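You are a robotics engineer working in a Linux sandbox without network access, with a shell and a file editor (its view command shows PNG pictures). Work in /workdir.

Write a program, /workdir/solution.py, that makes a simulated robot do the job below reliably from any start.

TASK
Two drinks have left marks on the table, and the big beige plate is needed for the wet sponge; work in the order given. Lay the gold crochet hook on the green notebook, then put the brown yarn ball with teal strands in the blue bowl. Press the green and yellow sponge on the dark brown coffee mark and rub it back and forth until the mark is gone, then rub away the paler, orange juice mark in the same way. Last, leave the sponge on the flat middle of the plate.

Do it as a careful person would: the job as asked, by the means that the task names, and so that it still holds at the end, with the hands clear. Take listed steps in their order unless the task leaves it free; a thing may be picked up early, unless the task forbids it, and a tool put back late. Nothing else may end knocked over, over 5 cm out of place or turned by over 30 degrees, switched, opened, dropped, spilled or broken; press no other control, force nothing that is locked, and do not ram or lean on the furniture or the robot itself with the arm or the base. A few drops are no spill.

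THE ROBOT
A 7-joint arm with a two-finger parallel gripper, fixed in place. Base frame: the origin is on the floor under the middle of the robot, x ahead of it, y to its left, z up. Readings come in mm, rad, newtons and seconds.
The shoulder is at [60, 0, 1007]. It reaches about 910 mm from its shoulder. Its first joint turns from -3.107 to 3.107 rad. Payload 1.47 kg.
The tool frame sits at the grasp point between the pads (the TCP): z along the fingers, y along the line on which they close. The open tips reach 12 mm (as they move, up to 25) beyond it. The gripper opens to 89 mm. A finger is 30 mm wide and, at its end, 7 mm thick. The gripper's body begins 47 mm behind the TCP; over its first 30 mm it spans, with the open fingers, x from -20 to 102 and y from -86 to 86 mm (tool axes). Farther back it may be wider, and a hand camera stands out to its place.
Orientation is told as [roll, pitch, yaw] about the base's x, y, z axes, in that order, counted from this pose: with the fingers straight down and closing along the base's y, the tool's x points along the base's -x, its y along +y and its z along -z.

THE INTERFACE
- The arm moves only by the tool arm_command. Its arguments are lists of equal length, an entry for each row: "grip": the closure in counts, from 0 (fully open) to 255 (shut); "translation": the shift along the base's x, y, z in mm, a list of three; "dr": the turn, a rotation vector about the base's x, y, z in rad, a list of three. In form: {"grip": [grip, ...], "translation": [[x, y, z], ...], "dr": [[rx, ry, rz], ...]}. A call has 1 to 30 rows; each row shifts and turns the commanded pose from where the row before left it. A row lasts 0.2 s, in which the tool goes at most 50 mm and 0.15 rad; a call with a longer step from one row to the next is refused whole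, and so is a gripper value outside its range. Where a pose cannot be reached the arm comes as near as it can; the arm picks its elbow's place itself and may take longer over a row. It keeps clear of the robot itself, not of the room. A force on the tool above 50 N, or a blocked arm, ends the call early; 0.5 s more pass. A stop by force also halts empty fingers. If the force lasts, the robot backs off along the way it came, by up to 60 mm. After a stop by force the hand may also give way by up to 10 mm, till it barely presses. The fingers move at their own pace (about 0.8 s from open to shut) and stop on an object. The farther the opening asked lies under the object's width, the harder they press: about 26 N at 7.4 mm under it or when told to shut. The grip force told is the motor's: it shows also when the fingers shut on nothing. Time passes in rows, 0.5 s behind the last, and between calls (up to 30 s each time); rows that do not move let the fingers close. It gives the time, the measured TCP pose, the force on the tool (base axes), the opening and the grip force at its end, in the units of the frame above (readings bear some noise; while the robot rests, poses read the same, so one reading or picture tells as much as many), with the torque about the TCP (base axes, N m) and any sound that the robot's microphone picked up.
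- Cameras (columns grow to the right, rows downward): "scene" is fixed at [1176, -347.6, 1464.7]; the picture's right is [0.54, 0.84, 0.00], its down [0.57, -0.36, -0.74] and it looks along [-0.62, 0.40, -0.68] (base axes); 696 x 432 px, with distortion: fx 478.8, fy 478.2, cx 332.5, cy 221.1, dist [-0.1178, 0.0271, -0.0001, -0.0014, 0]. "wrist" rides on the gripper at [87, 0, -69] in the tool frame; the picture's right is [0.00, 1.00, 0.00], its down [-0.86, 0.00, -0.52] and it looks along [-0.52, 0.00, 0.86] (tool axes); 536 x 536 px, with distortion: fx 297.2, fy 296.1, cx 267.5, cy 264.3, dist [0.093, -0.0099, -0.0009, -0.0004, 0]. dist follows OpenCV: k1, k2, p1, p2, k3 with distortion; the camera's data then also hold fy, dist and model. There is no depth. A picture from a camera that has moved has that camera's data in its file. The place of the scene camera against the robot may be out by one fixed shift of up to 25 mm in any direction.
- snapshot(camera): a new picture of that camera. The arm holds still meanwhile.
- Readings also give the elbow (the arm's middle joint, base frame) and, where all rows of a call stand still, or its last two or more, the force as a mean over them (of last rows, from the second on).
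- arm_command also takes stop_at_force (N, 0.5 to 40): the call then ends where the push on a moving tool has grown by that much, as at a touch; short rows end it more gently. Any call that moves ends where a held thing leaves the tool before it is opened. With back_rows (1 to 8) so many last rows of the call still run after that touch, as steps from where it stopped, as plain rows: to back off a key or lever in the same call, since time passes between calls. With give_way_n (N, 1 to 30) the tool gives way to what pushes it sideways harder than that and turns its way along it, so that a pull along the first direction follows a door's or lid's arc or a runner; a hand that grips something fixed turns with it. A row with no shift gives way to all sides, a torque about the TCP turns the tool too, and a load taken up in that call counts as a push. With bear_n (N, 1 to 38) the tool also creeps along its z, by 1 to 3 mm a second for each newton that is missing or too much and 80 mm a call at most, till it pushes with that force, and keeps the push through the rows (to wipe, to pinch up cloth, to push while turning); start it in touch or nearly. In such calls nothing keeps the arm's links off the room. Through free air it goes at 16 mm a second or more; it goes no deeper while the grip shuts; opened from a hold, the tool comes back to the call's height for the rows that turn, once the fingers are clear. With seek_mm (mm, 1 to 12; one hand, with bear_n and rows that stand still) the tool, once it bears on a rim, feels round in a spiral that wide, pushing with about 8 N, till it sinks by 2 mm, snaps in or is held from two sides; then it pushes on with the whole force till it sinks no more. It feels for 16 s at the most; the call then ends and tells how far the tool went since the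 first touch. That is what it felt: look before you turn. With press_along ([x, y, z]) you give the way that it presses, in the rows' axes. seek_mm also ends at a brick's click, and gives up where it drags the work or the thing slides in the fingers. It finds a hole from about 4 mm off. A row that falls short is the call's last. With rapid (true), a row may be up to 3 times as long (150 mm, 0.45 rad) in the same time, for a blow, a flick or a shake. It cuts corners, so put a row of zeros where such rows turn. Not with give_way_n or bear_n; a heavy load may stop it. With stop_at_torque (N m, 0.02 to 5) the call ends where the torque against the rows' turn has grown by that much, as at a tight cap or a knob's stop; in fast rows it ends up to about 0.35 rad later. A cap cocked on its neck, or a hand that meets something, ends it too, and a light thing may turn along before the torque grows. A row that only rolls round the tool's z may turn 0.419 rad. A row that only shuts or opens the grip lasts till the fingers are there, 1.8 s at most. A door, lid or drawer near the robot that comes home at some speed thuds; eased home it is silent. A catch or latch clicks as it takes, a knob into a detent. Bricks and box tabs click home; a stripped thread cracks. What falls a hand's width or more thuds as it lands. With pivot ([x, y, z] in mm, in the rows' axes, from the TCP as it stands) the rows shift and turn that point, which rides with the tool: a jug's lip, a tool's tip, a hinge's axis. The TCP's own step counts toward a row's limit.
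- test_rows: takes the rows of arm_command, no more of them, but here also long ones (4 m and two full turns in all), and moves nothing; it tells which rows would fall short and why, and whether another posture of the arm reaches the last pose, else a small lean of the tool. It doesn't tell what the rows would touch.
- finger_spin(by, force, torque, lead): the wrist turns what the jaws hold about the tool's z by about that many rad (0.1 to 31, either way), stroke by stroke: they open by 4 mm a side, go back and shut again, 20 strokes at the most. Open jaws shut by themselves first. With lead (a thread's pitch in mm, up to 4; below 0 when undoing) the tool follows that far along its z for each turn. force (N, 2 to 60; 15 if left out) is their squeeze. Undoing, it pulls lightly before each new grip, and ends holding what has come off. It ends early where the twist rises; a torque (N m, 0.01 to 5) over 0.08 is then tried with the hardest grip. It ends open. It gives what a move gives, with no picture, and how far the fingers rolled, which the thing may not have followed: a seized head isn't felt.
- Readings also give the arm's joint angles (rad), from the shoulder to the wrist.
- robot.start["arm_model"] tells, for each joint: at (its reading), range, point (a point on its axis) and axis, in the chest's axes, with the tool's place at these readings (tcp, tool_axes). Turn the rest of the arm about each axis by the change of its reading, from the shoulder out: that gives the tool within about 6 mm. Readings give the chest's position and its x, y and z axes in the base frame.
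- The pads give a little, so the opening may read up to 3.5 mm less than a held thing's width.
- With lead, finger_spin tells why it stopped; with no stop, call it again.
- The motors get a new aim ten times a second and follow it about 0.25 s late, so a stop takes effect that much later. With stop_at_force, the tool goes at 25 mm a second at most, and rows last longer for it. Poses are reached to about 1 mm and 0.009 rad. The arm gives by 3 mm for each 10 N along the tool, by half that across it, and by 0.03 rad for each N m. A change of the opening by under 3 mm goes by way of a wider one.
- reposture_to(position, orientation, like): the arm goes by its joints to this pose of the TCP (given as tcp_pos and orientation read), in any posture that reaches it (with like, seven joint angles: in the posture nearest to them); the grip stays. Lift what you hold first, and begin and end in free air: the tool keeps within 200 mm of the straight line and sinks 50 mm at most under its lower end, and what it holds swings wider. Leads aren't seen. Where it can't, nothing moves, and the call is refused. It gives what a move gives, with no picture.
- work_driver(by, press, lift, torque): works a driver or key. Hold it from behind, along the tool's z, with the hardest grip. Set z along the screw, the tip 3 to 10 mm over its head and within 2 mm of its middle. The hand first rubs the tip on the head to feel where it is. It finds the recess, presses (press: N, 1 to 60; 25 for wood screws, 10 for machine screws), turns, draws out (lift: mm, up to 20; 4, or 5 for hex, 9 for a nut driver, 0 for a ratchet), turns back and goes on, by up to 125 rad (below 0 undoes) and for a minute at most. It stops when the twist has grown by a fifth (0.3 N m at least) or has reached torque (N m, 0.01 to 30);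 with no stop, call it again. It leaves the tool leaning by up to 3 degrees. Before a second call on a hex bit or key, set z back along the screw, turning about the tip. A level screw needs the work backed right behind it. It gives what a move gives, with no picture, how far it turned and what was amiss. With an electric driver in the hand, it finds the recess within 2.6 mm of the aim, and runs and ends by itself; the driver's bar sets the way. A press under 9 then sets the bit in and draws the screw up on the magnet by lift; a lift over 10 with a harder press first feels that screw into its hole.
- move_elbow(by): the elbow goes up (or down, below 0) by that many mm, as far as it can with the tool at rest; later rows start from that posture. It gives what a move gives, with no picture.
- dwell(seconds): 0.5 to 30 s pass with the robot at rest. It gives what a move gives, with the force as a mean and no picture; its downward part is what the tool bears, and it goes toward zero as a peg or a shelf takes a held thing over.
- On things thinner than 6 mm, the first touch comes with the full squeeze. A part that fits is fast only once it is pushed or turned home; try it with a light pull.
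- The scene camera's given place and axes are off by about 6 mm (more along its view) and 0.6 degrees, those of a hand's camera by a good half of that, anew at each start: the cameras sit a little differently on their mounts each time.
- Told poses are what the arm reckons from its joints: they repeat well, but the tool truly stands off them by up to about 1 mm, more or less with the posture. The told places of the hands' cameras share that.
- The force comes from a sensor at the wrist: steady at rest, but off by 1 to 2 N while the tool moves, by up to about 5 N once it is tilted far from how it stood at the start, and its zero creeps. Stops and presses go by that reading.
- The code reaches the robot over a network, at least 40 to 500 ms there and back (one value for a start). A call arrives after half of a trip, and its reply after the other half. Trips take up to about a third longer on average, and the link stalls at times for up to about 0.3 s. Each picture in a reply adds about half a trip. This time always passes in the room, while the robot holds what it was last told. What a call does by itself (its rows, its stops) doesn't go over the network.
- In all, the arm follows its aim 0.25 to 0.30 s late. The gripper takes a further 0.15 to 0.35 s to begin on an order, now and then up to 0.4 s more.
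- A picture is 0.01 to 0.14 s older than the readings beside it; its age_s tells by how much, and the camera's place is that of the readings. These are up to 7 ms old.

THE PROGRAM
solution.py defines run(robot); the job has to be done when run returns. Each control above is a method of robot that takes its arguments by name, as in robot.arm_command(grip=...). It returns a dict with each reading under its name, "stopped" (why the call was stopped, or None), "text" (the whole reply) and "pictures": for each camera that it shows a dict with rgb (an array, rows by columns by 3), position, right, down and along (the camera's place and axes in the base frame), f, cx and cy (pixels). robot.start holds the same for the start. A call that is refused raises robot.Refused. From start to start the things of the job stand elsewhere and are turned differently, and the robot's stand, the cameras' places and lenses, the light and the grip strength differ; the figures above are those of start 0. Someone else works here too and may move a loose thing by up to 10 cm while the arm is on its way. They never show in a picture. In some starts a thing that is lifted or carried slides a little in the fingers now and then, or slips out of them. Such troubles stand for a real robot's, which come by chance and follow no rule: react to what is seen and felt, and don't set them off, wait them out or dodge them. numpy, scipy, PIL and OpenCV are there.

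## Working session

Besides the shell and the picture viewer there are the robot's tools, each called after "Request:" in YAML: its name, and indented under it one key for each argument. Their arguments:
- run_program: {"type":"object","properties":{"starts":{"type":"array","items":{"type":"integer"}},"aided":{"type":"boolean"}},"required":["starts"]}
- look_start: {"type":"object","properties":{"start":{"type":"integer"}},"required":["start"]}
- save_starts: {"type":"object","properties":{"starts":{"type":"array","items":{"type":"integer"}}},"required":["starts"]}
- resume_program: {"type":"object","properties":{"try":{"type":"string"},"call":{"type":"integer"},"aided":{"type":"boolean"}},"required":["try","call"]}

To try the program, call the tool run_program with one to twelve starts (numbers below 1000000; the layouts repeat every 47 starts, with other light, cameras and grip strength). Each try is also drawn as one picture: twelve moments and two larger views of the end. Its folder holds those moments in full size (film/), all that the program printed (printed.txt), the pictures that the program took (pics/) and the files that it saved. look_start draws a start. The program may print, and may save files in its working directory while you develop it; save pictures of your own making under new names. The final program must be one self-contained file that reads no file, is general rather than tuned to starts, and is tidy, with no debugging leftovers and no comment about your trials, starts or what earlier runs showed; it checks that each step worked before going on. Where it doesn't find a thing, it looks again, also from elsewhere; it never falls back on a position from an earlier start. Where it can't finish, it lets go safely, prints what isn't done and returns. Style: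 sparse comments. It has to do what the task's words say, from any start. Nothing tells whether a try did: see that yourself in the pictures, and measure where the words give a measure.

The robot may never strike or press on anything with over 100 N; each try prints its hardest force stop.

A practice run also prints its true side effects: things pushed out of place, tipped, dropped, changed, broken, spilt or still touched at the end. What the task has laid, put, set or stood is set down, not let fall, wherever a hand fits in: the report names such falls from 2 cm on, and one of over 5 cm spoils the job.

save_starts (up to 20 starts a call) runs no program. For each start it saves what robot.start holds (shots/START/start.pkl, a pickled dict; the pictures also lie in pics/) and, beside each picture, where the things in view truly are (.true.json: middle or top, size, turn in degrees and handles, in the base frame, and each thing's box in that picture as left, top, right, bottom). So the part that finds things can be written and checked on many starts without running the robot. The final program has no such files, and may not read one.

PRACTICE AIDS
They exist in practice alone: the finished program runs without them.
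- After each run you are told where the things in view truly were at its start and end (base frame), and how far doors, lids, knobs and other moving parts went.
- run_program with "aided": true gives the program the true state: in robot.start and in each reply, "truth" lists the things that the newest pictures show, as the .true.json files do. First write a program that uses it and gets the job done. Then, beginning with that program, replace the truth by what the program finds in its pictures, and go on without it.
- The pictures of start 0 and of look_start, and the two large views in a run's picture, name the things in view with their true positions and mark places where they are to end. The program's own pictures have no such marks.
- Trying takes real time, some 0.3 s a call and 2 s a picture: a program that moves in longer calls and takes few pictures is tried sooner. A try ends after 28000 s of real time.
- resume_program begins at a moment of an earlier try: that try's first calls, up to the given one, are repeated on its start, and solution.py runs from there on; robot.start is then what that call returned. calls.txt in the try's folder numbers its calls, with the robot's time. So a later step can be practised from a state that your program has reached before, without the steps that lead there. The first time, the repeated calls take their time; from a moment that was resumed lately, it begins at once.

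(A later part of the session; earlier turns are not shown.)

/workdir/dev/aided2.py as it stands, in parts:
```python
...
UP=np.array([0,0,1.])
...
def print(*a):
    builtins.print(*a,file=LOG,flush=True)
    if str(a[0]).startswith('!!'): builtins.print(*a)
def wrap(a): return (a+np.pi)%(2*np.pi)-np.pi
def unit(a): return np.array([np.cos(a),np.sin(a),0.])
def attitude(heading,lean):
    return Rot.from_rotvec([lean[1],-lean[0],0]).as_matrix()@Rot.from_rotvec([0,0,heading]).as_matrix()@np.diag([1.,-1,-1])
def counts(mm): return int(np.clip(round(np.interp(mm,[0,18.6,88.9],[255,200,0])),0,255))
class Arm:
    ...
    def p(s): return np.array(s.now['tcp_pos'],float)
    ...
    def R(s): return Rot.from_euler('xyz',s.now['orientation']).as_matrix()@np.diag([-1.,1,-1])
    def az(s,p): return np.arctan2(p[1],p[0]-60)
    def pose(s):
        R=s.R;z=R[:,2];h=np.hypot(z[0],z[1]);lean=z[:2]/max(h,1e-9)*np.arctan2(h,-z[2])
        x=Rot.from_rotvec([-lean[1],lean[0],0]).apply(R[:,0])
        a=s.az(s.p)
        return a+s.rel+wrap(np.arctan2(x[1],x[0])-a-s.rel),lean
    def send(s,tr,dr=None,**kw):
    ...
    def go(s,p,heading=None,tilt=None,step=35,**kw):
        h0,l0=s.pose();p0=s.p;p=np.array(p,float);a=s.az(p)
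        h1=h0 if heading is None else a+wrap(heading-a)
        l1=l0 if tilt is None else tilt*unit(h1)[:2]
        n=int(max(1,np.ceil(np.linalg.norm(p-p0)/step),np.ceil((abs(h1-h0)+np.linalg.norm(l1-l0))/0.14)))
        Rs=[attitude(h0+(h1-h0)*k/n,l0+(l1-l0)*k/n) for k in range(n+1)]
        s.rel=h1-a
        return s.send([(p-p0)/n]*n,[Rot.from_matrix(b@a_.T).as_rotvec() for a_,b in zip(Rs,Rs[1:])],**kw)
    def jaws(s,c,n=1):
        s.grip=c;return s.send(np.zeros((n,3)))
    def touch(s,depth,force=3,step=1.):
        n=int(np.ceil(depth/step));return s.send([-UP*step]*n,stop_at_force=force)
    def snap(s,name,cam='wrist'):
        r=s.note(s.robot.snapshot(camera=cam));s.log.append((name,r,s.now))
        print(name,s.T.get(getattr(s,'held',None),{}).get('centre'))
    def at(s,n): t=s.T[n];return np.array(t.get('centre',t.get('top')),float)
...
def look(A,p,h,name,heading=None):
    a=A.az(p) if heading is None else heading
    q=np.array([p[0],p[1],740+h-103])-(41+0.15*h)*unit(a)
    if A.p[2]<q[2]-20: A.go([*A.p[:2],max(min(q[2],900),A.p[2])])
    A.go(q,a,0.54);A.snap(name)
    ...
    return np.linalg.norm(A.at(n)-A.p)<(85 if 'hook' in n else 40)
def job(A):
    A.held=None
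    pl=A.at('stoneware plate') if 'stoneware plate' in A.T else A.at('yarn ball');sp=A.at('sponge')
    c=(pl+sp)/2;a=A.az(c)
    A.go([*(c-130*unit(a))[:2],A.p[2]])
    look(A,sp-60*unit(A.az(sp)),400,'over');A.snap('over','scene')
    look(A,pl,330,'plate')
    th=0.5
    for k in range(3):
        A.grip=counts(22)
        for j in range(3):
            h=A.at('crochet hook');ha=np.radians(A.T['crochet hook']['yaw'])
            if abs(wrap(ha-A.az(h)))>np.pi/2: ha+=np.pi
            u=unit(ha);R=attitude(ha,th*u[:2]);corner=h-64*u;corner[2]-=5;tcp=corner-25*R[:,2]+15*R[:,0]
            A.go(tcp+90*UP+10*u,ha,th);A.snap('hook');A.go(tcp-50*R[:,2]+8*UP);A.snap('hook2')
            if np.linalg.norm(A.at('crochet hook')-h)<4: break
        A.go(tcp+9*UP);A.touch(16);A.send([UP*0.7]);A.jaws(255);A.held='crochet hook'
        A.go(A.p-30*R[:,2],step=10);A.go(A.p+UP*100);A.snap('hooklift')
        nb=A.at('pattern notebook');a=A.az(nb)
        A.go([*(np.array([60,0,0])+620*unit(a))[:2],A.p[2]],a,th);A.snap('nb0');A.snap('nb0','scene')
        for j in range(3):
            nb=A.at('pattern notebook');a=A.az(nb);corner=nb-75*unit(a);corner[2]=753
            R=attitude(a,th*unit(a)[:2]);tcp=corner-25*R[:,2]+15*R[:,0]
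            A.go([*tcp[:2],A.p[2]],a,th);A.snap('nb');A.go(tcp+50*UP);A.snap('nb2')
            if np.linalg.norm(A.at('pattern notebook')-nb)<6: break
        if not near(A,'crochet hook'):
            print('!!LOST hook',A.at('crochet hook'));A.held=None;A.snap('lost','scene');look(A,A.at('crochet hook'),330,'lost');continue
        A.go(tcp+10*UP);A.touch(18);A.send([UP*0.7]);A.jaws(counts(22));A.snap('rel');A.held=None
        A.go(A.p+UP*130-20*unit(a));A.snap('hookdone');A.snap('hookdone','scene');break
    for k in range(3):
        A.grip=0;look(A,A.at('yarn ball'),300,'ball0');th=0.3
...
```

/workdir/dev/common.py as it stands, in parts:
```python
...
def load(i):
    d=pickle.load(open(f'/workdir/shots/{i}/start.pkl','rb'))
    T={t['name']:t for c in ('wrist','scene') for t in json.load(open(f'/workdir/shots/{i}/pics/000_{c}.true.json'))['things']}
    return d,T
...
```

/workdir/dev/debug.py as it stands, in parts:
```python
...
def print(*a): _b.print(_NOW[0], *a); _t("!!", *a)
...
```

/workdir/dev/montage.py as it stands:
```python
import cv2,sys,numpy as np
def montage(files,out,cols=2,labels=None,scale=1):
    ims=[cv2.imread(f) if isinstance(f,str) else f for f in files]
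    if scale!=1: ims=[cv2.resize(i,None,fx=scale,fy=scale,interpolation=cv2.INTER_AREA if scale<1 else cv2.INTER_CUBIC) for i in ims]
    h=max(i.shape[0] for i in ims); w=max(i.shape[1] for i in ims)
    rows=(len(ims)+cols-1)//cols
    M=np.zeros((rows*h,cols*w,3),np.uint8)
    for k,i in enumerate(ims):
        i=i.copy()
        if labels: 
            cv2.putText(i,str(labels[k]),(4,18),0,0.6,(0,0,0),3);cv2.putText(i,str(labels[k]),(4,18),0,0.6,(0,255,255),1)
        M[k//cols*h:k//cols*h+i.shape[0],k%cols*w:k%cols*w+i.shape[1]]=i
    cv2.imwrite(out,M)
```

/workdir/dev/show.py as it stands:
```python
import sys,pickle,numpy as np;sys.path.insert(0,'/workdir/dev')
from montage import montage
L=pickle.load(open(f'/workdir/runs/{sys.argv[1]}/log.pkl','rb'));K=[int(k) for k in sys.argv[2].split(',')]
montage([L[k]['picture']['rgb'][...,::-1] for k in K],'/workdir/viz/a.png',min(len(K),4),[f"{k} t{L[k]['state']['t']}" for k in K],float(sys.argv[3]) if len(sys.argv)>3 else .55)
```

View /workdir/viz/a.png

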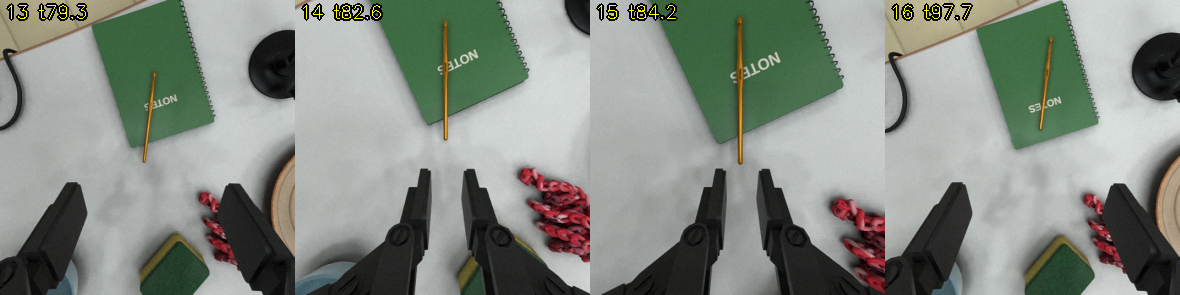

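```bash
cd /workdir && cat > dev/joints.py <<'EOF'
import pickle,numpy as np,glob,sys,re
np.set_printoptions(precision=2,suppress=True,linewidth=200)
for d in sorted(sum([glob.glob(f'/workdir/runs/{a}*') for a in sys.argv[1:]],[])):
    L=pickle.load(open(d+'/log.pkl','rb'));J=np.array([e['state']['joint angles'] for e in L])
    T=[l for l in open(d+'/trace.txt') if 'changed' in l or 'the force on' in l]
    z=[float(re.search(r'\[[^,]*, [^,]*, ([\d.]+)\]',l).group(1)) for l in T if re.search(r' o (2[5-9]|3\d)\.\d [1-9]',l)]
    print(d.split('/')[-1],'j1',J[:,0].min(),J[:,0].max(),'|j3|',abs(J[:,2]).max(),'j6',J[:,5].min(),'z',z[:10])
EOF
python dev/joints.py 010 011; for s in 2 22; do grep -B2 "slipped" runs/011_start$s/trace.txt | grep "^ t" | cut -c1-125 | tail -2; done
```

```text
010_start0 j1 -0.78 0.318 |j3| 0.567 j6 0.164 z [785.9, 785.0, 785.1, 785.0, 784.7, 785.4, 785.4, 785.2, 793.5]
011_start17 j1 0.389 1.286 |j3| 0.525 j6 0.129 z [784.2, 784.2, 783.4, 783.5, 783.8, 784.0, 783.6, 783.6, 792.4]
011_start2 j1 -0.216 0.808 |j3| 0.702 j6 0.112 z [784.2, 784.7, 784.4, 784.3, 783.5, 784.1, 784.0, 784.6, 793.0]
011_start22 j1 -3.056 -0.588 |j3| 2.096 j6 0.112 z [784.3, 783.7, 783.6, 783.3, 783.9, 784.0, 783.9, 784.0, 783.3, 783.1]
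011_start23 j1 0.471 1.346 |j3| 0.531 j6 0.154 z [782.0, 782.6, 782.3, 782.6, 782.1, 783.0, 782.3, 782.8, 791.1]
011_start31 j1 -1.717 -0.321 |j3| 0.693 j6 0.14 z [784.9, 785.1, 785.0, 785.2, 784.9, 785.1, 785.3, 784.5, 793.5]
011_start8 j1 -1.234 -0.178 |j3| 0.733 j6 0.152 z [787.6, 787.8, 787.1, 787.5, 787.4, 786.8, 786.8, 786.7, 796.3]
 t 38.5 2  [772.9, 233.4, 874.8] [0.005, 0.538, -2.604] F [-0.3, -0.2, -0.5] o 4.0 0.8 
 t 115.4 4  [689.6, -349.0, 808.5] [0.007, 0.539, 2.608] F [-0.5, -0.4, -1.3] o 5.5 26.8 
 t 117.6 5  [688.4, -348.6, 930.2] [-0.002, 0.539, 2.604] F [-0.5, -0.4, -1.0] o 0.0 22.4 stopped in row 5: the held thing le
```

```bash
cd /workdir
python - <<'EOF'
s=open('dev/aided2.py').read()
s=s[:s.index('def job(A)')].replace("if str(a[0]).startswith('!!'): builtins.print(*a)","")+'''
def job(A):
    A.held=None;P=builtins.print
    pl=A.at('stoneware plate') if 'stoneware plate' in A.T else A.at('yarn ball');sp=A.at('sponge')
    c=(pl+sp)/2;a=A.az(c)
    A.go([*(c-130*unit(a))[:2],A.p[2]],A.pose()[0]+wrap(a-A.az(A.p)))
    look(A,pl,330,'plate');th=0.54;left=14
    for k in range(5):
        A.grip=counts(22)
        h=A.at('crochet hook');ha=np.radians(A.T['crochet hook']['yaw'])
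        if abs(wrap(ha-A.az(h)))>np.pi/2: ha+=np.pi
        u=unit(ha);R=attitude(ha,th*u[:2]);corner=h-64*u;corner[2]-=4;tcp=corner-25*R[:,2]+15*R[:,0]
        A.go(tcp-110*R[:,2],ha,th);A.go(tcp+9*UP,step=10);A.touch(22);A.send([UP*0.7]);A.jaws(255);A.jaws(255,2)
        def rel():
            A.snap('x');q=(A.at('crochet hook')-A.p)@A.R;return '%.0f:(%.1f,%.1f)'%(A.now['t'],q[0],q[2])
        out=[rel()];A.go(A.p-30*R[:,2],step=10);out.append(rel())
        free=np.array([*(sp+130*unit(A.az(sp)))[:2],930]);A.go([*A.p[:2],930],step=25)
        while left and A.now['opening']>3:
            left-=1;A.go(free);A.go(free-100*UP,step=25);out.append(rel());A.go(free+[20,0,0],step=25);A.jaws(255,2)
        P('grip',k,' '.join(out),'o',A.now['opening'],A.now['t'])
        if not left: break
        A.go([*A.p[:2],930]);A.snap('s','scene');look(A,A.at('crochet hook'),300,'l')
'''
open('dev/exp_hook.py','w').write(s)
EOF
cp dev/exp_hook.py solution.py
```

```text
(no output)
```

Request:
run_program:
  starts: [22,0]
  aided: true

```text
start 22: the program ran to its end; ended at 103 s after 83 calls; force stops 0; side effects: hook gold is still touched; picture: runs/012_start22/film.png
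truly, at the start (base frame, mm): crochet hook middle [445.0, -623.0, 754.0], turned -8.0 degrees; pattern notebook middle [774.0, -386.0, 746.0], turned 84.0 degrees; yarn ball middle [445.0, -581.0, 788.0], turned -90.0 degrees; bead bowl top [540.0, -97.0, 747.0], turned -77.0 degrees; sponge middle [467.0, -282.0, 756.0]; stoneware plate top [447.0, -579.0, 749.0], turned -90.0 degrees; short crochet spiral middle [492.0, -390.0, 761.0], turned -90.0 degrees; dial middle [370.0, -140.0, 788.0], turned to 0.0 degrees (shut 0.0, open 355.0); kitchen timer middle [370.0, -140.0, 757.0], turned -90.0 degrees; stoneware plate middle [447.0, -579.0, 753.0], turned -90.0 degrees; bead bowl middle [540.0, -97.0, 766.0], turned -77.0 degrees; phone stand cradle middle [684.0, -585.0, 814.0], turned to 0.0 degrees (shut 0.0, open -50.0); box lid middle [375.0, 30.0, 837.0], turned -85.0 degrees
truly, at the end (base frame, mm): crochet hook middle [658.0, -365.0, 897.0], turned -8.0 degrees; pattern notebook middle [774.0, -386.0, 746.0], turned 84.0 degrees; yarn ball middle [445.0, -580.0, 788.0], turned -90.0 degrees; bead bowl top [540.0, -97.0, 747.0], turned -77.0 degrees; sponge middle [467.0, -282.0, 756.0]; stoneware plate top [447.0, -579.0, 749.0], turned -90.0 degrees; short crochet spiral middle [492.0, -390.0, 761.0], turned -90.0 degrees; phone stand cradle middle [684.0, -585.0, 814.0], turned to 0.0 degrees (shut 0.0, open -50.0); phone stand arm middle [721.0, -586.0, 796.0], turned to 0.0 degrees (shut -35.0, open 15.0); phone stand swivel middle [703.0, -586.0, 749.0], turned to -0.0 degrees (shut -180.0, open 180.0); bead bowl middle [540.0, -97.0, 766.0], turned -77.0 degrees; phone stand middle [703.0, -586.0, 742.0], turned -90.0 degrees; stoneware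 plate middle [447.0, -579.0, 753.0], turned -90.0 degrees; dial middle [370.0, -140.0, 788.0], turned to 0.0 degrees (shut 0.0, open 355.0); kitchen timer middle [370.0, -140.0, 757.0], turned -90.0 degrees; desk lamp plug middle [847.0, -80.0, 810.0], turned -90.0 degrees
truly, parts that move: dial turns from 0 (shut) to 355 (open) degrees: 0 at the start, 0 to 0 on the way, 0 at the end; phone stand cradle turns from 0 (shut) to -50 (open) degrees: 0 at the start, 0 to 0 on the way, 0 at the end; phone stand arm turns from -35 (shut) to 15 (open) degrees: 0 at the start, 0 to 0 on the way, 0 at the end; phone stand swivel turns from -180 (shut) to 180 (open) degrees: -0 at the start, -0 to -0 on the way, -0 at the end
grip 0 18:(42.0,55.9) 20:(41.5,56.2) 26:(41.6,56.3) 32:(40.3,57.4) 38:(41.0,57.1) 43:(41.2,57.3) 49:(40.4,57.3) 54:(40.6,57.6) 60:(40.5,58.2) 65:(40.9,57.5) 71:(40.8,57.8) 76:(40.9,57.5) 82:(39.4,57.6) 88:(41.2,57.6) 94:(39.0,58.8) 100:(40.0,59.2) o 5.5 102.5

start 0: the program ran to its end; ended at 101 s after 83 calls; force stops 0; side effects: hook gold is still touched; picture: runs/012_start0/film.png
truly, at the start (base frame, mm): crochet hook middle [791.0, -161.0, 754.0], turned 37.0 degrees; pattern notebook middle [862.0, 301.0, 746.0], turned 45.0 degrees; yarn ball middle [761.0, -131.0, 788.0], turned -45.0 degrees; sponge middle [526.0, 140.0, 756.0]; stoneware plate top [761.0, -128.0, 749.0], turned -45.0 degrees
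truly, at the end (base frame, mm): crochet hook middle [720.0, 217.0, 901.0], turned 37.0 degrees; pattern notebook middle [862.0, 301.0, 746.0], turned 45.0 degrees; yarn ball middle [760.0, -130.0, 788.0], turned -46.0 degrees; bead bowl top [575.0, 362.0, 747.0], turned -118.0 degrees; sponge middle [526.0, 140.0, 756.0]; short crochet spiral middle [659.0, 37.0, 761.0], turned -45.0 degrees; bead bowl middle [575.0, 362.0, 766.0], turned -118.0 degrees; dial middle [396.0, 127.0, 788.0], turned to 0.0 degrees (shut 0.0, open 355.0); phone stand cradle middle [933.0, 35.0, 814.0], turned to 0.0 degrees (shut 0.0, open -50.0); kitchen timer middle [396.0, 127.0, 757.0], turned -45.0 degrees; phone stand arm middle [959.0, 60.0, 796.0], turned to 0.0 degrees (shut -35.0, open 15.0); desk lamp plug middle [691.0, 507.0, 810.0], turned -45.0 degrees; phone stand swivel middle [947.0, 48.0, 749.0], turned to -0.0 degrees (shut -180.0, open 180.0); phone stand middle [947.0, 48.0, 742.0], turned -45.0 degrees; stoneware plate middle [761.0, -128.0, 753.0], turned -45.0 degrees; desk lamp switch middle [537.0, 499.0, 762.0], slid to -0.0 (shut 0.0, open 2.0)
truly, parts that move: dial turns from 0 (shut) to 355 (open) degrees: 0 at the start, 0 to 0 on the way, 0 at the end; phone stand cradle turns from 0 (shut) to -50 (open) degrees: 0 at the start, 0 to 0 on the way, 0 at the end; phone stand arm turns from -35 (shut) to 15 (open) degrees: 0 at the start, 0 to 0 on the way, 0 at the end; phone stand swivel turns from -180 (shut) to 180 (open) degrees: -0 at the start, -0 to -0 on the way, -0 at the end; desk lamp switch slides from 0 (shut) to 2 (open) mm: -0 at the start, -0 to -0 on the way, -0 at the end
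grip 0 21:(41.4,56.1) 22:(41.2,56.3) 30:(40.7,55.6) 35:(40.4,56.3) 40:(40.4,56.3) 45:(40.5,55.7) 50:(40.7,56.7) 56:(41.0,56.1) 61:(41.2,56.1) 66:(41.1,55.9) 71:(40.5,56.3) 77:(40.9,56.9) 82:(40.8,56.7) 88:(41.4,56.7) 93:(41.1,56.4) 98:(40.2,57.0) o 5.6 101.0
```

```bash
cd /workdir && python - <<'EOF'
s=open('dev/exp_hook.py').read()
s=s[:s.index("    look(A,pl,330,'plate');th=0.54")]+'''    look(A,pl,330,'plate');th=0.54;out=[]
    home=sp+150*unit(A.az(sp))+40*unit(A.az(sp)-np.pi/2)
    for k in range(12):
        A.grip=counts(22)
        h=A.at('crochet hook');ha=np.radians(A.T['crochet hook']['yaw'])
        if abs(wrap(ha-A.az(h)))>np.pi/2: ha+=np.pi
        u=unit(ha);R=attitude(ha,th*u[:2]);corner=h-64*u;corner[2]-=4;tcp=corner-25*R[:,2]+15*R[:,0]
        A.go(tcp-80*R[:,2],ha,th);A.go(tcp+9*UP,step=10);A.touch(22);A.send([UP*0.7]);A.jaws(255);A.jaws(255,2)
        if A.now['opening']<3: out.append('miss')
        else:
            t0=A.now['t'];A.go(A.p-30*R[:,2],step=10)
            nb=A.at('pattern notebook');a=A.az(nb);q=nb-70*unit(a)
            for p,hd in(([*A.p[:2],900],None),([*(q-40*unit(a))[:2],900],a),([*q[:2],900],a),([*q[:2],830],a),([*q[:2],792],a)):
                A.go(p,hd,th,step=25)
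                if A.now['opening']<4.8: out.append('SLIP@%.0f/z%.0f'%(A.now['t']-t0,A.p[2]));A.jaws(255,2);break
            else:
                A.touch(22);A.send([UP*0.7]);A.jaws(counts(22));out.append('ok')
        A.go(A.p-60*A.R[:,2]+20*UP);A.snap('s','scene');A.snap('w');A.log=[]
    P(' '.join(out))
'''
open('dev/exp_hook.py','w').write(s)
EOF
cp dev/exp_hook.py solution.py
```

```text
(no output)
```

Request:
run_program:
  starts: [22,2,0,17]
  aided: true

```text
start 22: the program ran to its end; ended at 291 s after 206 calls; force stops 0; side effects: none; picture: runs/013_start22/film.png
truly, at the start (base frame, mm): crochet hook middle [445.0, -623.0, 754.0], turned -8.0 degrees; pattern notebook middle [774.0, -386.0, 746.0], turned 84.0 degrees; yarn ball middle [445.0, -581.0, 788.0], turned -90.0 degrees; bead bowl top [540.0, -97.0, 747.0], turned -77.0 degrees; sponge middle [467.0, -282.0, 756.0]; stoneware plate top [447.0, -579.0, 749.0], turned -90.0 degrees; short crochet spiral middle [492.0, -390.0, 761.0], turned -90.0 degrees; dial middle [370.0, -140.0, 788.0], turned to 0.0 degrees (shut 0.0, open 355.0); kitchen timer middle [370.0, -140.0, 757.0], turned -90.0 degrees; stoneware plate middle [447.0, -579.0, 753.0], turned -90.0 degrees; bead bowl middle [540.0, -97.0, 766.0], turned -77.0 degrees; phone stand cradle middle [684.0, -585.0, 814.0], turned to 0.0 degrees (shut 0.0, open -50.0); box lid middle [375.0, 30.0, 837.0], turned -85.0 degrees
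truly, at the end (base frame, mm): crochet hook middle [763.0, -381.0, 756.0], turned -29.0 degrees; pattern notebook middle [774.0, -386.0, 746.0], turned 84.0 degrees; yarn ball middle [445.0, -580.0, 788.0], turned -90.0 degrees; bead bowl top [540.0, -97.0, 747.0], turned -77.0 degrees; stoneware plate top [447.0, -579.0, 749.0], turned -90.0 degrees; short crochet spiral middle [492.0, -390.0, 761.0], turned -90.0 degrees; phone stand cradle middle [684.0, -585.0, 814.0], turned to 0.0 degrees (shut 0.0, open -50.0); phone stand arm middle [721.0, -586.0, 796.0], turned to 0.0 degrees (shut -35.0, open 15.0); phone stand swivel middle [703.0, -586.0, 749.0], turned to -0.0 degrees (shut -180.0, open 180.0); bead bowl middle [540.0, -97.0, 766.0], turned -77.0 degrees; phone stand middle [703.0, -586.0, 742.0], turned -90.0 degrees; desk lamp plug middle [847.0, -80.0, 810.0], turned -90.0 degrees; stoneware plate middle [447.0, -579.0, 753.0], turned -90.0 degrees; dial middle [370.0, -140.0, 788.0], turned to 0.0 degrees (shut 0.0, open 355.0); kitchen timer middle [370.0, -140.0, 757.0], turned -90.0 degrees; desk lamp switch middle [733.0, 23.0, 762.0], slid to -0.0 (shut 0.0, open 2.0)
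truly, parts that move: dial turns from 0 (shut) to 355 (open) degrees: 0 at the start, 0 to 0 on the way, 0 at the end; phone stand cradle turns from 0 (shut) to -50 (open) degrees: 0 at the start, 0 to 0 on the way, 0 at the end; phone stand arm turns from -35 (shut) to 15 (open) degrees: 0 at the start, 0 to 0 on the way, 0 at the end; phone stand swivel turns from -180 (shut) to 180 (open) degrees: -0 at the start, -0 to -0 on the way, -0 at the end; desk lamp switch slides from 0 (shut) to 2 (open) mm: -0 at the start, -0 to -0 on the way, -0 at the end
ok ok ok SLIP@4/z900 SLIP@8/z793 ok ok ok ok ok ok SLIP@2/z808

start 2: the program ran to its end; ended at 249 s after 192 calls; force stops 0; side effects: hook gold was dropped, not set down; picture: runs/013_start2/film.png
truly, at the start (base frame, mm): crochet hook middle [755.0, -126.0, 754.0], turned 37.0 degrees; pattern notebook middle [824.0, 266.0, 746.0], turned -20.0 degrees; yarn ball middle [725.0, -95.0, 788.0], turned -45.0 degrees; bead bowl top [549.0, 358.0, 747.0], turned -138.0 degrees; sponge middle [500.0, 172.0, 756.0]; stoneware plate top [726.0, -93.0, 749.0], turned -45.0 degrees; dial middle [361.0, 163.0, 788.0], turned to 0.0 degrees (shut 0.0, open 355.0); box lid middle [244.0, 286.0, 837.0], turned -40.0 degrees; kitchen timer middle [361.0, 163.0, 757.0], turned -45.0 degrees; gift box middle [244.0, 286.0, 788.0], turned -40.0 degrees; bead bowl middle [549.0, 358.0, 766.0], turned -138.0 degrees; short crochet spiral middle [624.0, 73.0, 761.0], turned -45.0 degrees; desk lamp middle [418.0, 517.0, 968.0], turned -45.0 degrees; desk lamp switch middle [502.0, 535.0, 762.0], slid to -0.0 (shut 0.0, open 2.0)
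truly, at the end (base frame, mm): crochet hook middle [771.0, 245.0, 756.0], turned 19.0 degrees; pattern notebook middle [824.0, 266.0, 746.0], turned -20.0 degrees; yarn ball middle [725.0, -95.0, 788.0], turned -46.0 degrees; bead bowl top [549.0, 358.0, 747.0], turned -138.0 degrees; sponge middle [500.0, 172.0, 756.0]; stoneware plate top [726.0, -93.0, 749.0], turned -45.0 degrees; short crochet spiral middle [624.0, 73.0, 761.0], turned -45.0 degrees; phone stand cradle middle [897.0, 70.0, 814.0], turned to 0.0 degrees (shut 0.0, open -50.0); bead bowl middle [549.0, 358.0, 766.0], turned -138.0 degrees; phone stand arm middle [924.0, 96.0, 796.0], turned to 0.0 degrees (shut -35.0, open 15.0); phone stand swivel middle [912.0, 83.0, 749.0], turned to -0.0 degrees (shut -180.0, open 180.0); phone stand middle [912.0, 83.0, 742.0], turned -45.0 degrees; desk lamp plug middle [655.0, 543.0, 810.0], turned -45.0 degrees; stoneware plate middle [726.0, -93.0, 753.0], turned -45.0 degrees; dial middle [361.0, 163.0, 788.0], turned to 0.0 degrees (shut 0.0, open 355.0); kitchen timer middle [361.0, 163.0, 757.0], turned -45.0 degrees
truly, parts that move: dial turns from 0 (shut) to 355 (open) degrees: 0 at the start, 0 to 0 on the way, 0 at the end; desk lamp switch slides from 0 (shut) to 2 (open) mm: -0 at the start, -0 to -0 on the way, -0 at the end; phone stand cradle turns from 0 (shut) to -50 (open) degrees: 0 at the start, 0 to 0 on the way, 0 at the end; phone stand arm turns from -35 (shut) to 15 (open) degrees: 0 at the start, 0 to 0 on the way, 0 at the end; phone stand swivel turns from -180 (shut) to 180 (open) degrees: -0 at the start, -0 to -0 on the way, -0 at the end
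ok SLIP@6/z830 SLIP@3/z901 ok ok ok SLIP@2/z809 SLIP@3/z900 ok ok ok SLIP@3/z901

start 0: the program ran to its end; ended at 278 s after 210 calls; force stops 0; side effects: none; picture: runs/013_start0/film.png
truly, at the start (base frame, mm): crochet hook middle [791.0, -161.0, 754.0], turned 37.0 degrees; pattern notebook middle [862.0, 301.0, 746.0], turned 45.0 degrees; yarn ball middle [761.0, -131.0, 788.0], turned -45.0 degrees; sponge middle [526.0, 140.0, 756.0]; stoneware plate top [761.0, -128.0, 749.0], turned -45.0 degrees
truly, at the end (base frame, mm): crochet hook middle [856.0, 299.0, 756.0], turned 20.0 degrees; pattern notebook middle [862.0, 301.0, 746.0], turned 45.0 degrees; yarn ball middle [760.0, -130.0, 788.0], turned -46.0 degrees; sponge middle [526.0, 140.0, 756.0]; bead bowl middle [575.0, 362.0, 766.0], turned -118.0 degrees; desk lamp plug middle [691.0, 507.0, 810.0], turned -45.0 degrees; short crochet spiral middle [659.0, 37.0, 761.0], turned -45.0 degrees; phone stand cradle middle [933.0, 35.0, 814.0], turned to 0.0 degrees (shut 0.0, open -50.0); phone stand arm middle [959.0, 60.0, 796.0], turned to 0.0 degrees (shut -35.0, open 15.0); phone stand swivel middle [947.0, 48.0, 749.0], turned to -0.0 degrees (shut -180.0, open 180.0); phone stand middle [947.0, 48.0, 742.0], turned -45.0 degrees; desk lamp middle [453.0, 481.0, 968.0], turned -45.0 degrees; dial middle [396.0, 127.0, 788.0], turned to 0.0 degrees (shut 0.0, open 355.0); stoneware plate middle [761.0, -128.0, 753.0], turned -45.0 degrees; kitchen timer middle [396.0, 127.0, 757.0], turned -45.0 degrees; desk lamp cord middle [727.0, 553.0, 543.0]
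truly, parts that move: dial turns from 0 (shut) to 355 (open) degrees: 0 at the start, 0 to 0 on the way, 0 at the end; phone stand cradle turns from 0 (shut) to -50 (open) degrees: 0 at the start, 0 to 0 on the way, 0 at the end; phone stand arm turns from -35 (shut) to 15 (open) degrees: 0 at the start, 0 to 0 on the way, 0 at the end; phone stand swivel turns from -180 (shut) to 180 (open) degrees: -0 at the start, -0 to -0 on the way, -0 at the end; desk lamp switch slides from 0 (shut) to 2 (open) mm: -0 at the start, -0 to -0 on the way, -0 at the end
ok ok ok ok ok ok ok ok ok miss ok ok

start 17: the program ran to its end; ended at 262 s after 196 calls; force stops 0; side effects: none; picture: runs/013_start17/film.png
truly, at the start (base frame, mm): crochet hook middle [623.0, 445.0, 754.0], turned 82.0 degrees; pattern notebook middle [421.0, 740.0, 746.0], turned 173.0 degrees; yarn ball middle [580.0, 445.0, 788.0], turned 0.0 degrees; bead bowl top [158.0, 683.0, 747.0], turned -102.0 degrees; sponge middle [194.0, 498.0, 756.0]; stoneware plate top [579.0, 447.0, 749.0], turned 0.0 degrees; box lid middle [-30.0, 375.0, 837.0], turned 5.0 degrees; gift box middle [-30.0, 375.0, 788.0], turned 5.0 degrees; dial middle [140.0, 370.0, 788.0], turned to 0.0 degrees (shut 0.0, open 355.0); kitchen timer middle [140.0, 370.0, 757.0], turned 0.0 degrees; desk lamp middle [-70.0, 661.0, 968.0], turned 0.0 degrees
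truly, at the end (base frame, mm): crochet hook middle [418.0, 735.0, 756.0], turned 65.0 degrees; pattern notebook middle [421.0, 740.0, 746.0], turned 173.0 degrees; yarn ball middle [580.0, 445.0, 788.0], turned 0.0 degrees; bead bowl top [158.0, 683.0, 747.0], turned -102.0 degrees; sponge middle [194.0, 498.0, 756.0]; short crochet spiral middle [390.0, 492.0, 761.0], turned 0.0 degrees; phone stand cradle middle [585.0, 684.0, 814.0], turned to 0.0 degrees (shut 0.0, open -50.0); phone stand arm middle [586.0, 721.0, 796.0], turned to 0.0 degrees (shut -35.0, open 15.0); bead bowl middle [158.0, 683.0, 766.0], turned -102.0 degrees; phone stand swivel middle [586.0, 703.0, 749.0], turned to -0.0 degrees (shut -180.0, open 180.0); phone stand middle [586.0, 703.0, 742.0], turned 0.0 degrees; stoneware plate middle [579.0, 447.0, 753.0], turned 0.0 degrees; dial middle [140.0, 370.0, 788.0], turned to 0.0 degrees (shut 0.0, open 355.0); kitchen timer middle [140.0, 370.0, 757.0], turned 0.0 degrees; stitch chart middle [718.0, 434.0, 740.0], its own corners [[645.0, 355.0, 740.0], [791.0, 356.0, 740.0], [790.0, 514.0, 740.0], [644.0, 513.0, 740.0]], 100% lying open
truly, parts that move: dial turns from 0 (shut) to 355 (open) degrees: 0 at the start, 0 to 0 on the way, 0 at the end; phone stand cradle turns from 0 (shut) to -50 (open) degrees: 0 at the start, 0 to 0 on the way, 0 at the end; phone stand arm turns from -35 (shut) to 15 (open) degrees: 0 at the start, 0 to 0 on the way, 0 at the end; phone stand swivel turns from -180 (shut) to 180 (open) degrees: -0 at the start, -0 to -0 on the way, -0 at the end
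ok ok ok ok ok SLIP@3/z900 miss ok SLIP@7/z800 ok SLIP@3/z836 ok
```

```bash
cd /workdir
sed -i 's/A.touch(22);A.send(\[UP\*0.7\]);A.jaws(255);A.jaws(255,2)/A.touch(22);A.send([-UP*0.9,0*UP]);f0=A.now["ft_force"][2];A.jaws(255);A.jaws(255,2);out.append("(%.0f %.0f %.1f)"%(f0,A.now["ft_force"][2],A.now["opening"]))/' dev/exp_hook.py && grep -c "f0=" dev/exp_hook.py && cp dev/exp_hook.py solution.py
```

```text
1
```

Request:
run_program:
  starts: [22,2,17]
  aided: true

```text
start 22: the program ran to its end; ended at 314 s after 213 calls; force stops 0; side effects: none; picture: runs/014_start22/film.png
truly, at the start (base frame, mm): crochet hook middle [445.0, -623.0, 754.0], turned -8.0 degrees; pattern notebook middle [774.0, -386.0, 746.0], turned 84.0 degrees; yarn ball middle [445.0, -581.0, 788.0], turned -90.0 degrees; bead bowl top [540.0, -97.0, 747.0], turned -77.0 degrees; sponge middle [467.0, -282.0, 756.0]; stoneware plate top [447.0, -579.0, 749.0], turned -90.0 degrees; short crochet spiral middle [492.0, -390.0, 761.0], turned -90.0 degrees; dial middle [370.0, -140.0, 788.0], turned to 0.0 degrees (shut 0.0, open 355.0); kitchen timer middle [370.0, -140.0, 757.0], turned -90.0 degrees; stoneware plate middle [447.0, -579.0, 753.0], turned -90.0 degrees; bead bowl middle [540.0, -97.0, 766.0], turned -77.0 degrees; phone stand cradle middle [684.0, -585.0, 814.0], turned to 0.0 degrees (shut 0.0, open -50.0); box lid middle [375.0, 30.0, 837.0], turned -85.0 degrees
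truly, at the end (base frame, mm): crochet hook middle [770.0, -382.0, 756.0], turned -28.0 degrees; pattern notebook middle [776.0, -386.0, 746.0], turned 83.0 degrees; yarn ball middle [445.0, -580.0, 788.0], turned -90.0 degrees; bead bowl top [540.0, -97.0, 747.0], turned -77.0 degrees; stoneware plate top [447.0, -579.0, 749.0], turned -90.0 degrees; short crochet spiral middle [492.0, -390.0, 761.0], turned -90.0 degrees; phone stand cradle middle [684.0, -585.0, 814.0], turned to 0.0 degrees (shut 0.0, open -50.0); phone stand arm middle [721.0, -586.0, 796.0], turned to 0.0 degrees (shut -35.0, open 15.0); phone stand swivel middle [703.0, -586.0, 749.0], turned to -0.0 degrees (shut -180.0, open 180.0); phone stand middle [703.0, -586.0, 742.0], turned -90.0 degrees; bead bowl middle [540.0, -97.0, 766.0], turned -77.0 degrees; desk lamp plug middle [847.0, -80.0, 810.0], turned -90.0 degrees; stoneware plate middle [447.0, -579.0, 753.0], turned -90.0 degrees; desk lamp switch middle [733.0, 23.0, 762.0], slid to -0.0 (shut 0.0, open 2.0); dial middle [370.0, -140.0, 788.0], turned to 0.0 degrees (shut 0.0, open 355.0); kitchen timer middle [370.0, -140.0, 757.0], turned -90.0 degrees
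truly, parts that move: dial turns from 0 (shut) to 355 (open) degrees: 0 at the start, 0 to 0 on the way, 0 at the end; phone stand cradle turns from 0 (shut) to -50 (open) degrees: 0 at the start, 0 to 0 on the way, 0 at the end; phone stand arm turns from -35 (shut) to 15 (open) degrees: 0 at the start, 0 to 0 on the way, 0 at the end; phone stand swivel turns from -180 (shut) to 180 (open) degrees: -0 at the start, -0 to -0 on the way, -0 at the end; desk lamp switch slides from 0 (shut) to 2 (open) mm: -0 at the start, -0 to -0 on the way, -0 at the end
(2 -0 5.5) ok (1 1 5.5) ok (1 1 5.5) ok (1 1 5.5) ok (1 1 5.5) ok (1 1 5.5) ok (1 1 5.5) ok (1 1 5.5) ok (1 1 5.5) ok (1 1 5.5) SLIP@3/z806 (1 1 5.5) ok (1 1 5.5) ok

start 2: the program ran to its end; ended at 239 s after 180 calls; force stops 0; side effects: none; picture: runs/014_start2/film.png
truly, at the start (base frame, mm): crochet hook middle [755.0, -126.0, 754.0], turned 37.0 degrees; pattern notebook middle [824.0, 266.0, 746.0], turned -20.0 degrees; yarn ball middle [725.0, -95.0, 788.0], turned -45.0 degrees; bead bowl top [549.0, 358.0, 747.0], turned -138.0 degrees; sponge middle [500.0, 172.0, 756.0]; stoneware plate top [726.0, -93.0, 749.0], turned -45.0 degrees; dial middle [361.0, 163.0, 788.0], turned to 0.0 degrees (shut 0.0, open 355.0); box lid middle [244.0, 286.0, 837.0], turned -40.0 degrees; kitchen timer middle [361.0, 163.0, 757.0], turned -45.0 degrees; gift box middle [244.0, 286.0, 788.0], turned -40.0 degrees; bead bowl middle [549.0, 358.0, 766.0], turned -138.0 degrees; short crochet spiral middle [624.0, 73.0, 761.0], turned -45.0 degrees; desk lamp middle [418.0, 517.0, 968.0], turned -45.0 degrees; desk lamp switch middle [502.0, 535.0, 762.0], slid to -0.0 (shut 0.0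, open 2.0)
truly, at the end (base frame, mm): crochet hook middle [818.0, 263.0, 756.0], turned 19.0 degrees; pattern notebook middle [825.0, 266.0, 746.0], turned -20.0 degrees; yarn ball middle [725.0, -95.0, 788.0], turned -45.0 degrees; bead bowl top [549.0, 358.0, 747.0], turned -138.0 degrees; sponge middle [500.0, 172.0, 756.0]; stoneware plate top [725.0, -93.0, 749.0], turned -45.0 degrees; short crochet spiral middle [624.0, 73.0, 761.0], turned -45.0 degrees; phone stand cradle middle [897.0, 70.0, 814.0], turned to 0.0 degrees (shut 0.0, open -50.0); bead bowl middle [549.0, 358.0, 766.0], turned -138.0 degrees; phone stand arm middle [924.0, 96.0, 796.0], turned to 0.0 degrees (shut -35.0, open 15.0); phone stand swivel middle [912.0, 83.0, 749.0], turned to -0.0 degrees (shut -180.0, open 180.0); phone stand middle [912.0, 83.0, 742.0], turned -45.0 degrees; desk lamp plug middle [655.0, 543.0, 810.0], turned -45.0 degrees; stoneware plate middle [725.0, -93.0, 753.0], turned -45.0 degrees; dial middle [361.0, 163.0, 788.0], turned to 0.0 degrees (shut 0.0, open 355.0); kitchen timer middle [361.0, 163.0, 757.0], turned -45.0 degrees
truly, parts that move: dial turns from 0 (shut) to 355 (open) degrees: 0 at the start, 0 to 0 on the way, 0 at the end; desk lamp switch slides from 0 (shut) to 2 (open) mm: -0 at the start, -0 to -0 on the way, -0 at the end; phone stand cradle turns from 0 (shut) to -50 (open) degrees: 0 at the start, 0 to 0 on the way, 0 at the end; phone stand arm turns from -35 (shut) to 15 (open) degrees: 0 at the start, 0 to 0 on the way, 0 at the end; phone stand swivel turns from -180 (shut) to 180 (open) degrees: -0 at the start, -0 to -0 on the way, -0 at the end
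(2 -0 5.6) SLIP@3/z900 (2 -0 5.6) SLIP@11/z831 (1 1 5.6) SLIP@3/z900 (2 2 5.6) ok (1 2 5.6) ok (1 2 5.6) SLIP@6/z830 (1 -0 0.0) miss (1 1 5.6) SLIP@2/z807 (2 1 5.6) ok (1 2 5.6) ok (1 1 5.6) SLIP@2/z806 (1 2 5.6) ok

start 17: the program ran to its end; ended at 276 s after 201 calls; force stops 0; side effects: none; picture: runs/014_start17/film.png
truly, at the start (base frame, mm): crochet hook middle [623.0, 445.0, 754.0], turned 82.0 degrees; pattern notebook middle [421.0, 740.0, 746.0], turned 173.0 degrees; yarn ball middle [580.0, 445.0, 788.0], turned 0.0 degrees; bead bowl top [158.0, 683.0, 747.0], turned -102.0 degrees; sponge middle [194.0, 498.0, 756.0]; stoneware plate top [579.0, 447.0, 749.0], turned 0.0 degrees; box lid middle [-30.0, 375.0, 837.0], turned 5.0 degrees; gift box middle [-30.0, 375.0, 788.0], turned 5.0 degrees; dial middle [140.0, 370.0, 788.0], turned to 0.0 degrees (shut 0.0, open 355.0); kitchen timer middle [140.0, 370.0, 757.0], turned 0.0 degrees; desk lamp middle [-70.0, 661.0, 968.0], turned 0.0 degrees
truly, at the end (base frame, mm): crochet hook middle [424.0, 734.0, 756.0], turned 63.0 degrees; pattern notebook middle [426.0, 739.0, 746.0], turned 174.0 degrees; yarn ball middle [580.0, 445.0, 788.0], turned 0.0 degrees; bead bowl top [158.0, 683.0, 747.0], turned -102.0 degrees; sponge middle [194.0, 498.0, 756.0]; short crochet spiral middle [390.0, 492.0, 761.0], turned 0.0 degrees; phone stand cradle middle [585.0, 684.0, 814.0], turned to 0.0 degrees (shut 0.0, open -50.0); phone stand arm middle [586.0, 721.0, 796.0], turned to 0.0 degrees (shut -35.0, open 15.0); phone stand swivel middle [586.0, 703.0, 749.0], turned to -0.0 degrees (shut -180.0, open 180.0); phone stand middle [586.0, 703.0, 742.0], turned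 0.0 degrees; bead bowl middle [158.0, 683.0, 766.0], turned -102.0 degrees; stoneware plate middle [579.0, 447.0, 753.0], turned 0.0 degrees; dial middle [140.0, 370.0, 788.0], turned to 0.0 degrees (shut 0.0, open 355.0); kitchen timer middle [140.0, 370.0, 757.0], turned 0.0 degrees; stitch chart middle [718.0, 434.0, 740.0], its own corners [[645.0, 355.0, 740.0], [791.0, 356.0, 740.0], [790.0, 514.0, 740.0], [644.0, 513.0, 740.0]], 100% lying open
truly, parts that move: dial turns from 0 (shut) to 355 (open) degrees: 0 at the start, 0 to 0 on the way, 0 at the end; phone stand cradle turns from 0 (shut) to -50 (open) degrees: 0 at the start, 0 to 0 on the way, 0 at the end; phone stand arm turns from -35 (shut) to 15 (open) degrees: 0 at the start, 0 to 0 on the way, 0 at the end; phone stand swivel turns from -180 (shut) to 180 (open) degrees: -0 at the start, -0 to -0 on the way, -0 at the end
(2 0 5.7) ok (2 3 5.7) ok (2 3 5.7) ok (2 2 5.7) ok (2 2 5.7) SLIP@3/z844 (2 2 5.7) ok (2 2 5.7) SLIP@2/z812 (2 2 5.7) ok (2 2 5.7) SLIP@3/z899 (2 2 5.7) ok (2 2 5.7) ok (2 2 5.7) ok
```

```bash
cd /workdir && python - <<'EOF'
s=open('dev/exp_hook.py').read()
s=s[:s.index("    look(A,pl,330,'plate');th=0.54")]+'''    look(A,pl,330,'plate');A.snap('s','scene');out={}
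    home=sp+0.42*(A.at('pattern notebook')-sp);a=A.az(home);placed=False
    for k in range(27):
        th,off=[(0,0),(0,58),(0.54,0)][k%3] if placed else (0.54,64)
        o=out.setdefault((th,off),[]);A.grip=counts(22)
        h=A.at('crochet hook');ha=np.radians(A.T['crochet hook']['yaw'])
        if abs(wrap(ha-A.az(h)))>np.pi/2: ha+=np.pi
        u=unit(ha);R=attitude(ha,th*u[:2]);drop=29 if th else 25;tcp=h-off*u+(drop-3)*UP
        A.go(tcp-70*R[:,2],ha,th);A.go(tcp+7*UP,step=12);A.touch(20);A.jaws(255);A.jaws(255,2)
        if A.now['opening']<3: o.append('miss')
        else:
            t0=A.now['t'];A.go(A.p-30*R[:,2],step=10);q=home-off*unit(a)
            for p,hd in(([*A.p[:2],900],None),([*(q-40*unit(a))[:2],900],a),([*q[:2],900],a),([*q[:2],830],a),([*q[:2],747+drop],a)):
                A.go(p,hd,th,step=25)
                if A.now['opening']<4.5 or A.now['stopped']: o.append('SLIP@%.0f'%(A.now['t']-t0));A.jaws(255,2);break
            else:
                A.touch(22);A.send([UP*0.7]);A.jaws(counts(22));o.append('ok');placed=True
        A.go(A.p-60*A.R[:,2]+20*UP);A.snap('w');A.log=[]
        if o[-1]!='ok': A.snap('s','scene')
    for k,o in out.items(): P(k,' '.join(o))
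'''
open('dev/exp_hook2.py','w').write(s)
EOF
cp dev/exp_hook2.py solution.py
```

```text
(no output)
```

Request:
run_program:
  starts: [2,17]
  aided: true

```text
start 2: the program ran to its end; ended at 552 s after 416 calls; force stops 0; side effects: hook gold was dropped, not set down; picture: runs/015_start2/film.png
truly, at the start (base frame, mm): crochet hook middle [755.0, -126.0, 754.0], turned 37.0 degrees; pattern notebook middle [824.0, 266.0, 746.0], turned -20.0 degrees; yarn ball middle [725.0, -95.0, 788.0], turned -45.0 degrees; bead bowl top [549.0, 358.0, 747.0], turned -138.0 degrees; sponge middle [500.0, 172.0, 756.0]; stoneware plate top [726.0, -93.0, 749.0], turned -45.0 degrees; dial middle [361.0, 163.0, 788.0], turned to 0.0 degrees (shut 0.0, open 355.0); box lid middle [244.0, 286.0, 837.0], turned -40.0 degrees; kitchen timer middle [361.0, 163.0, 757.0], turned -45.0 degrees; gift box middle [244.0, 286.0, 788.0], turned -40.0 degrees; bead bowl middle [549.0, 358.0, 766.0], turned -138.0 degrees; short crochet spiral middle [624.0, 73.0, 761.0], turned -45.0 degrees; desk lamp middle [418.0, 517.0, 968.0], turned -45.0 degrees; desk lamp switch middle [502.0, 535.0, 762.0], slid to -0.0 (shut 0.0, open 2.0)
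truly, at the end (base frame, mm): crochet hook middle [620.0, 204.0, 743.0], turned 20.0 degrees; pattern notebook middle [824.0, 266.0, 746.0], turned -20.0 degrees; yarn ball middle [725.0, -95.0, 788.0], turned -47.0 degrees; bead bowl top [549.0, 358.0, 747.0], turned -138.0 degrees; sponge middle [500.0, 172.0, 756.0]; stoneware plate top [726.0, -93.0, 749.0], turned -45.0 degrees; short crochet spiral middle [624.0, 73.0, 761.0], turned -45.0 degrees; bead bowl middle [549.0, 358.0, 766.0], turned -138.0 degrees; dial middle [361.0, 163.0, 788.0], turned to 0.0 degrees (shut 0.0, open 355.0); kitchen timer middle [361.0, 163.0, 757.0], turned -45.0 degrees; phone stand cradle middle [897.0, 70.0, 814.0], turned to 0.0 degrees (shut 0.0, open -50.0); desk lamp plug middle [655.0, 543.0, 810.0], turned -45.0 degrees; box lid middle [244.0, 286.0, 837.0], turned -40.0 degrees; stoneware plate middle [726.0, -93.0, 753.0], turned -45.0 degrees; phone stand arm middle [924.0, 96.0, 796.0], turned to 0.0 degrees (shut -35.0, open 15.0); desk lamp middle [418.0, 517.0, 968.0], turned -45.0 degrees
truly, parts that move: dial turns from 0 (shut) to 355 (open) degrees: 0 at the start, 0 to 0 on the way, 0 at the end; desk lamp switch slides from 0 (shut) to 2 (open) mm: -0 at the start, -0 to -0 on the way, -0 at the end; phone stand cradle turns from 0 (shut) to -50 (open) degrees: 0 at the start, 0 to 0 on the way, 0 at the end; phone stand arm turns from -35 (shut) to 15 (open) degrees: 0 at the start, 0 to 0 on the way, 0 at the end; phone stand swivel turns from -180 (shut) to 180 (open) degrees: -0 at the start, -0 to -0 on the way, -0 at the end
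(0.54, 64) ok
(0, 58) ok ok ok ok ok ok ok ok ok
(0.54, 0) SLIP@3 SLIP@3 ok ok ok ok ok ok SLIP@3
(0, 0) ok SLIP@3 ok ok ok ok ok ok

start 17: the program ran to its end; ended at 579 s after 421 calls; force stops 0; side effects: none; picture: runs/015_start17/film.png
truly, at the start (base frame, mm): crochet hook middle [623.0, 445.0, 754.0], turned 82.0 degrees; pattern notebook middle [421.0, 740.0, 746.0], turned 173.0 degrees; yarn ball middle [580.0, 445.0, 788.0], turned 0.0 degrees; bead bowl top [158.0, 683.0, 747.0], turned -102.0 degrees; sponge middle [194.0, 498.0, 756.0]; stoneware plate top [579.0, 447.0, 749.0], turned 0.0 degrees; box lid middle [-30.0, 375.0, 837.0], turned 5.0 degrees; gift box middle [-30.0, 375.0, 788.0], turned 5.0 degrees; dial middle [140.0, 370.0, 788.0], turned to 0.0 degrees (shut 0.0, open 355.0); kitchen timer middle [140.0, 370.0, 757.0], turned 0.0 degrees; desk lamp middle [-70.0, 661.0, 968.0], turned 0.0 degrees
truly, at the end (base frame, mm): crochet hook middle [289.0, 600.0, 743.0], turned 69.0 degrees; pattern notebook middle [421.0, 740.0, 746.0], turned 173.0 degrees; yarn ball middle [580.0, 445.0, 788.0], turned -2.0 degrees; bead bowl top [158.0, 683.0, 747.0], turned -102.0 degrees; sponge middle [194.0, 498.0, 756.0]; short crochet spiral middle [390.0, 492.0, 761.0], turned 0.0 degrees; bead bowl middle [158.0, 683.0, 766.0], turned -102.0 degrees; dial middle [140.0, 370.0, 788.0], turned to 0.0 degrees (shut 0.0, open 355.0); kitchen timer middle [140.0, 370.0, 757.0], turned 0.0 degrees; phone stand cradle middle [585.0, 684.0, 814.0], turned to 0.0 degrees (shut 0.0, open -50.0); desk lamp plug middle [80.0, 847.0, 810.0], turned 0.0 degrees; stoneware plate middle [579.0, 447.0, 753.0], turned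 0.0 degrees; phone stand arm middle [586.0, 721.0, 796.0], turned to 0.0 degrees (shut -35.0, open 15.0); phone stand swivel middle [586.0, 703.0, 749.0], turned to -0.0 degrees (shut -180.0, open 180.0); phone stand middle [586.0, 703.0, 742.0], turned 0.0 degrees; box lid middle [-30.0, 375.0, 837.0], turned 5.0 degrees
truly, parts that move: dial turns from 0 (shut) to 355 (open) degrees: 0 at the start, 0 to 0 on the way, 0 at the end; phone stand cradle turns from 0 (shut) to -50 (open) degrees: 0 at the start, 0 to 0 on the way, 0 at the end; phone stand arm turns from -35 (shut) to 15 (open) degrees: 0 at the start, 0 to 0 on the way, 0 at the end; phone stand swivel turns from -180 (shut) to 180 (open) degrees: -0 at the start, -0 to -0 on the way, -0 at the end
(0.54, 64) SLIP@3 ok
(0.54, 0) ok ok ok ok ok ok ok ok ok
(0, 0) ok SLIP@2 ok ok ok ok ok ok
(0, 58) SLIP@2 ok ok ok ok ok ok ok
```

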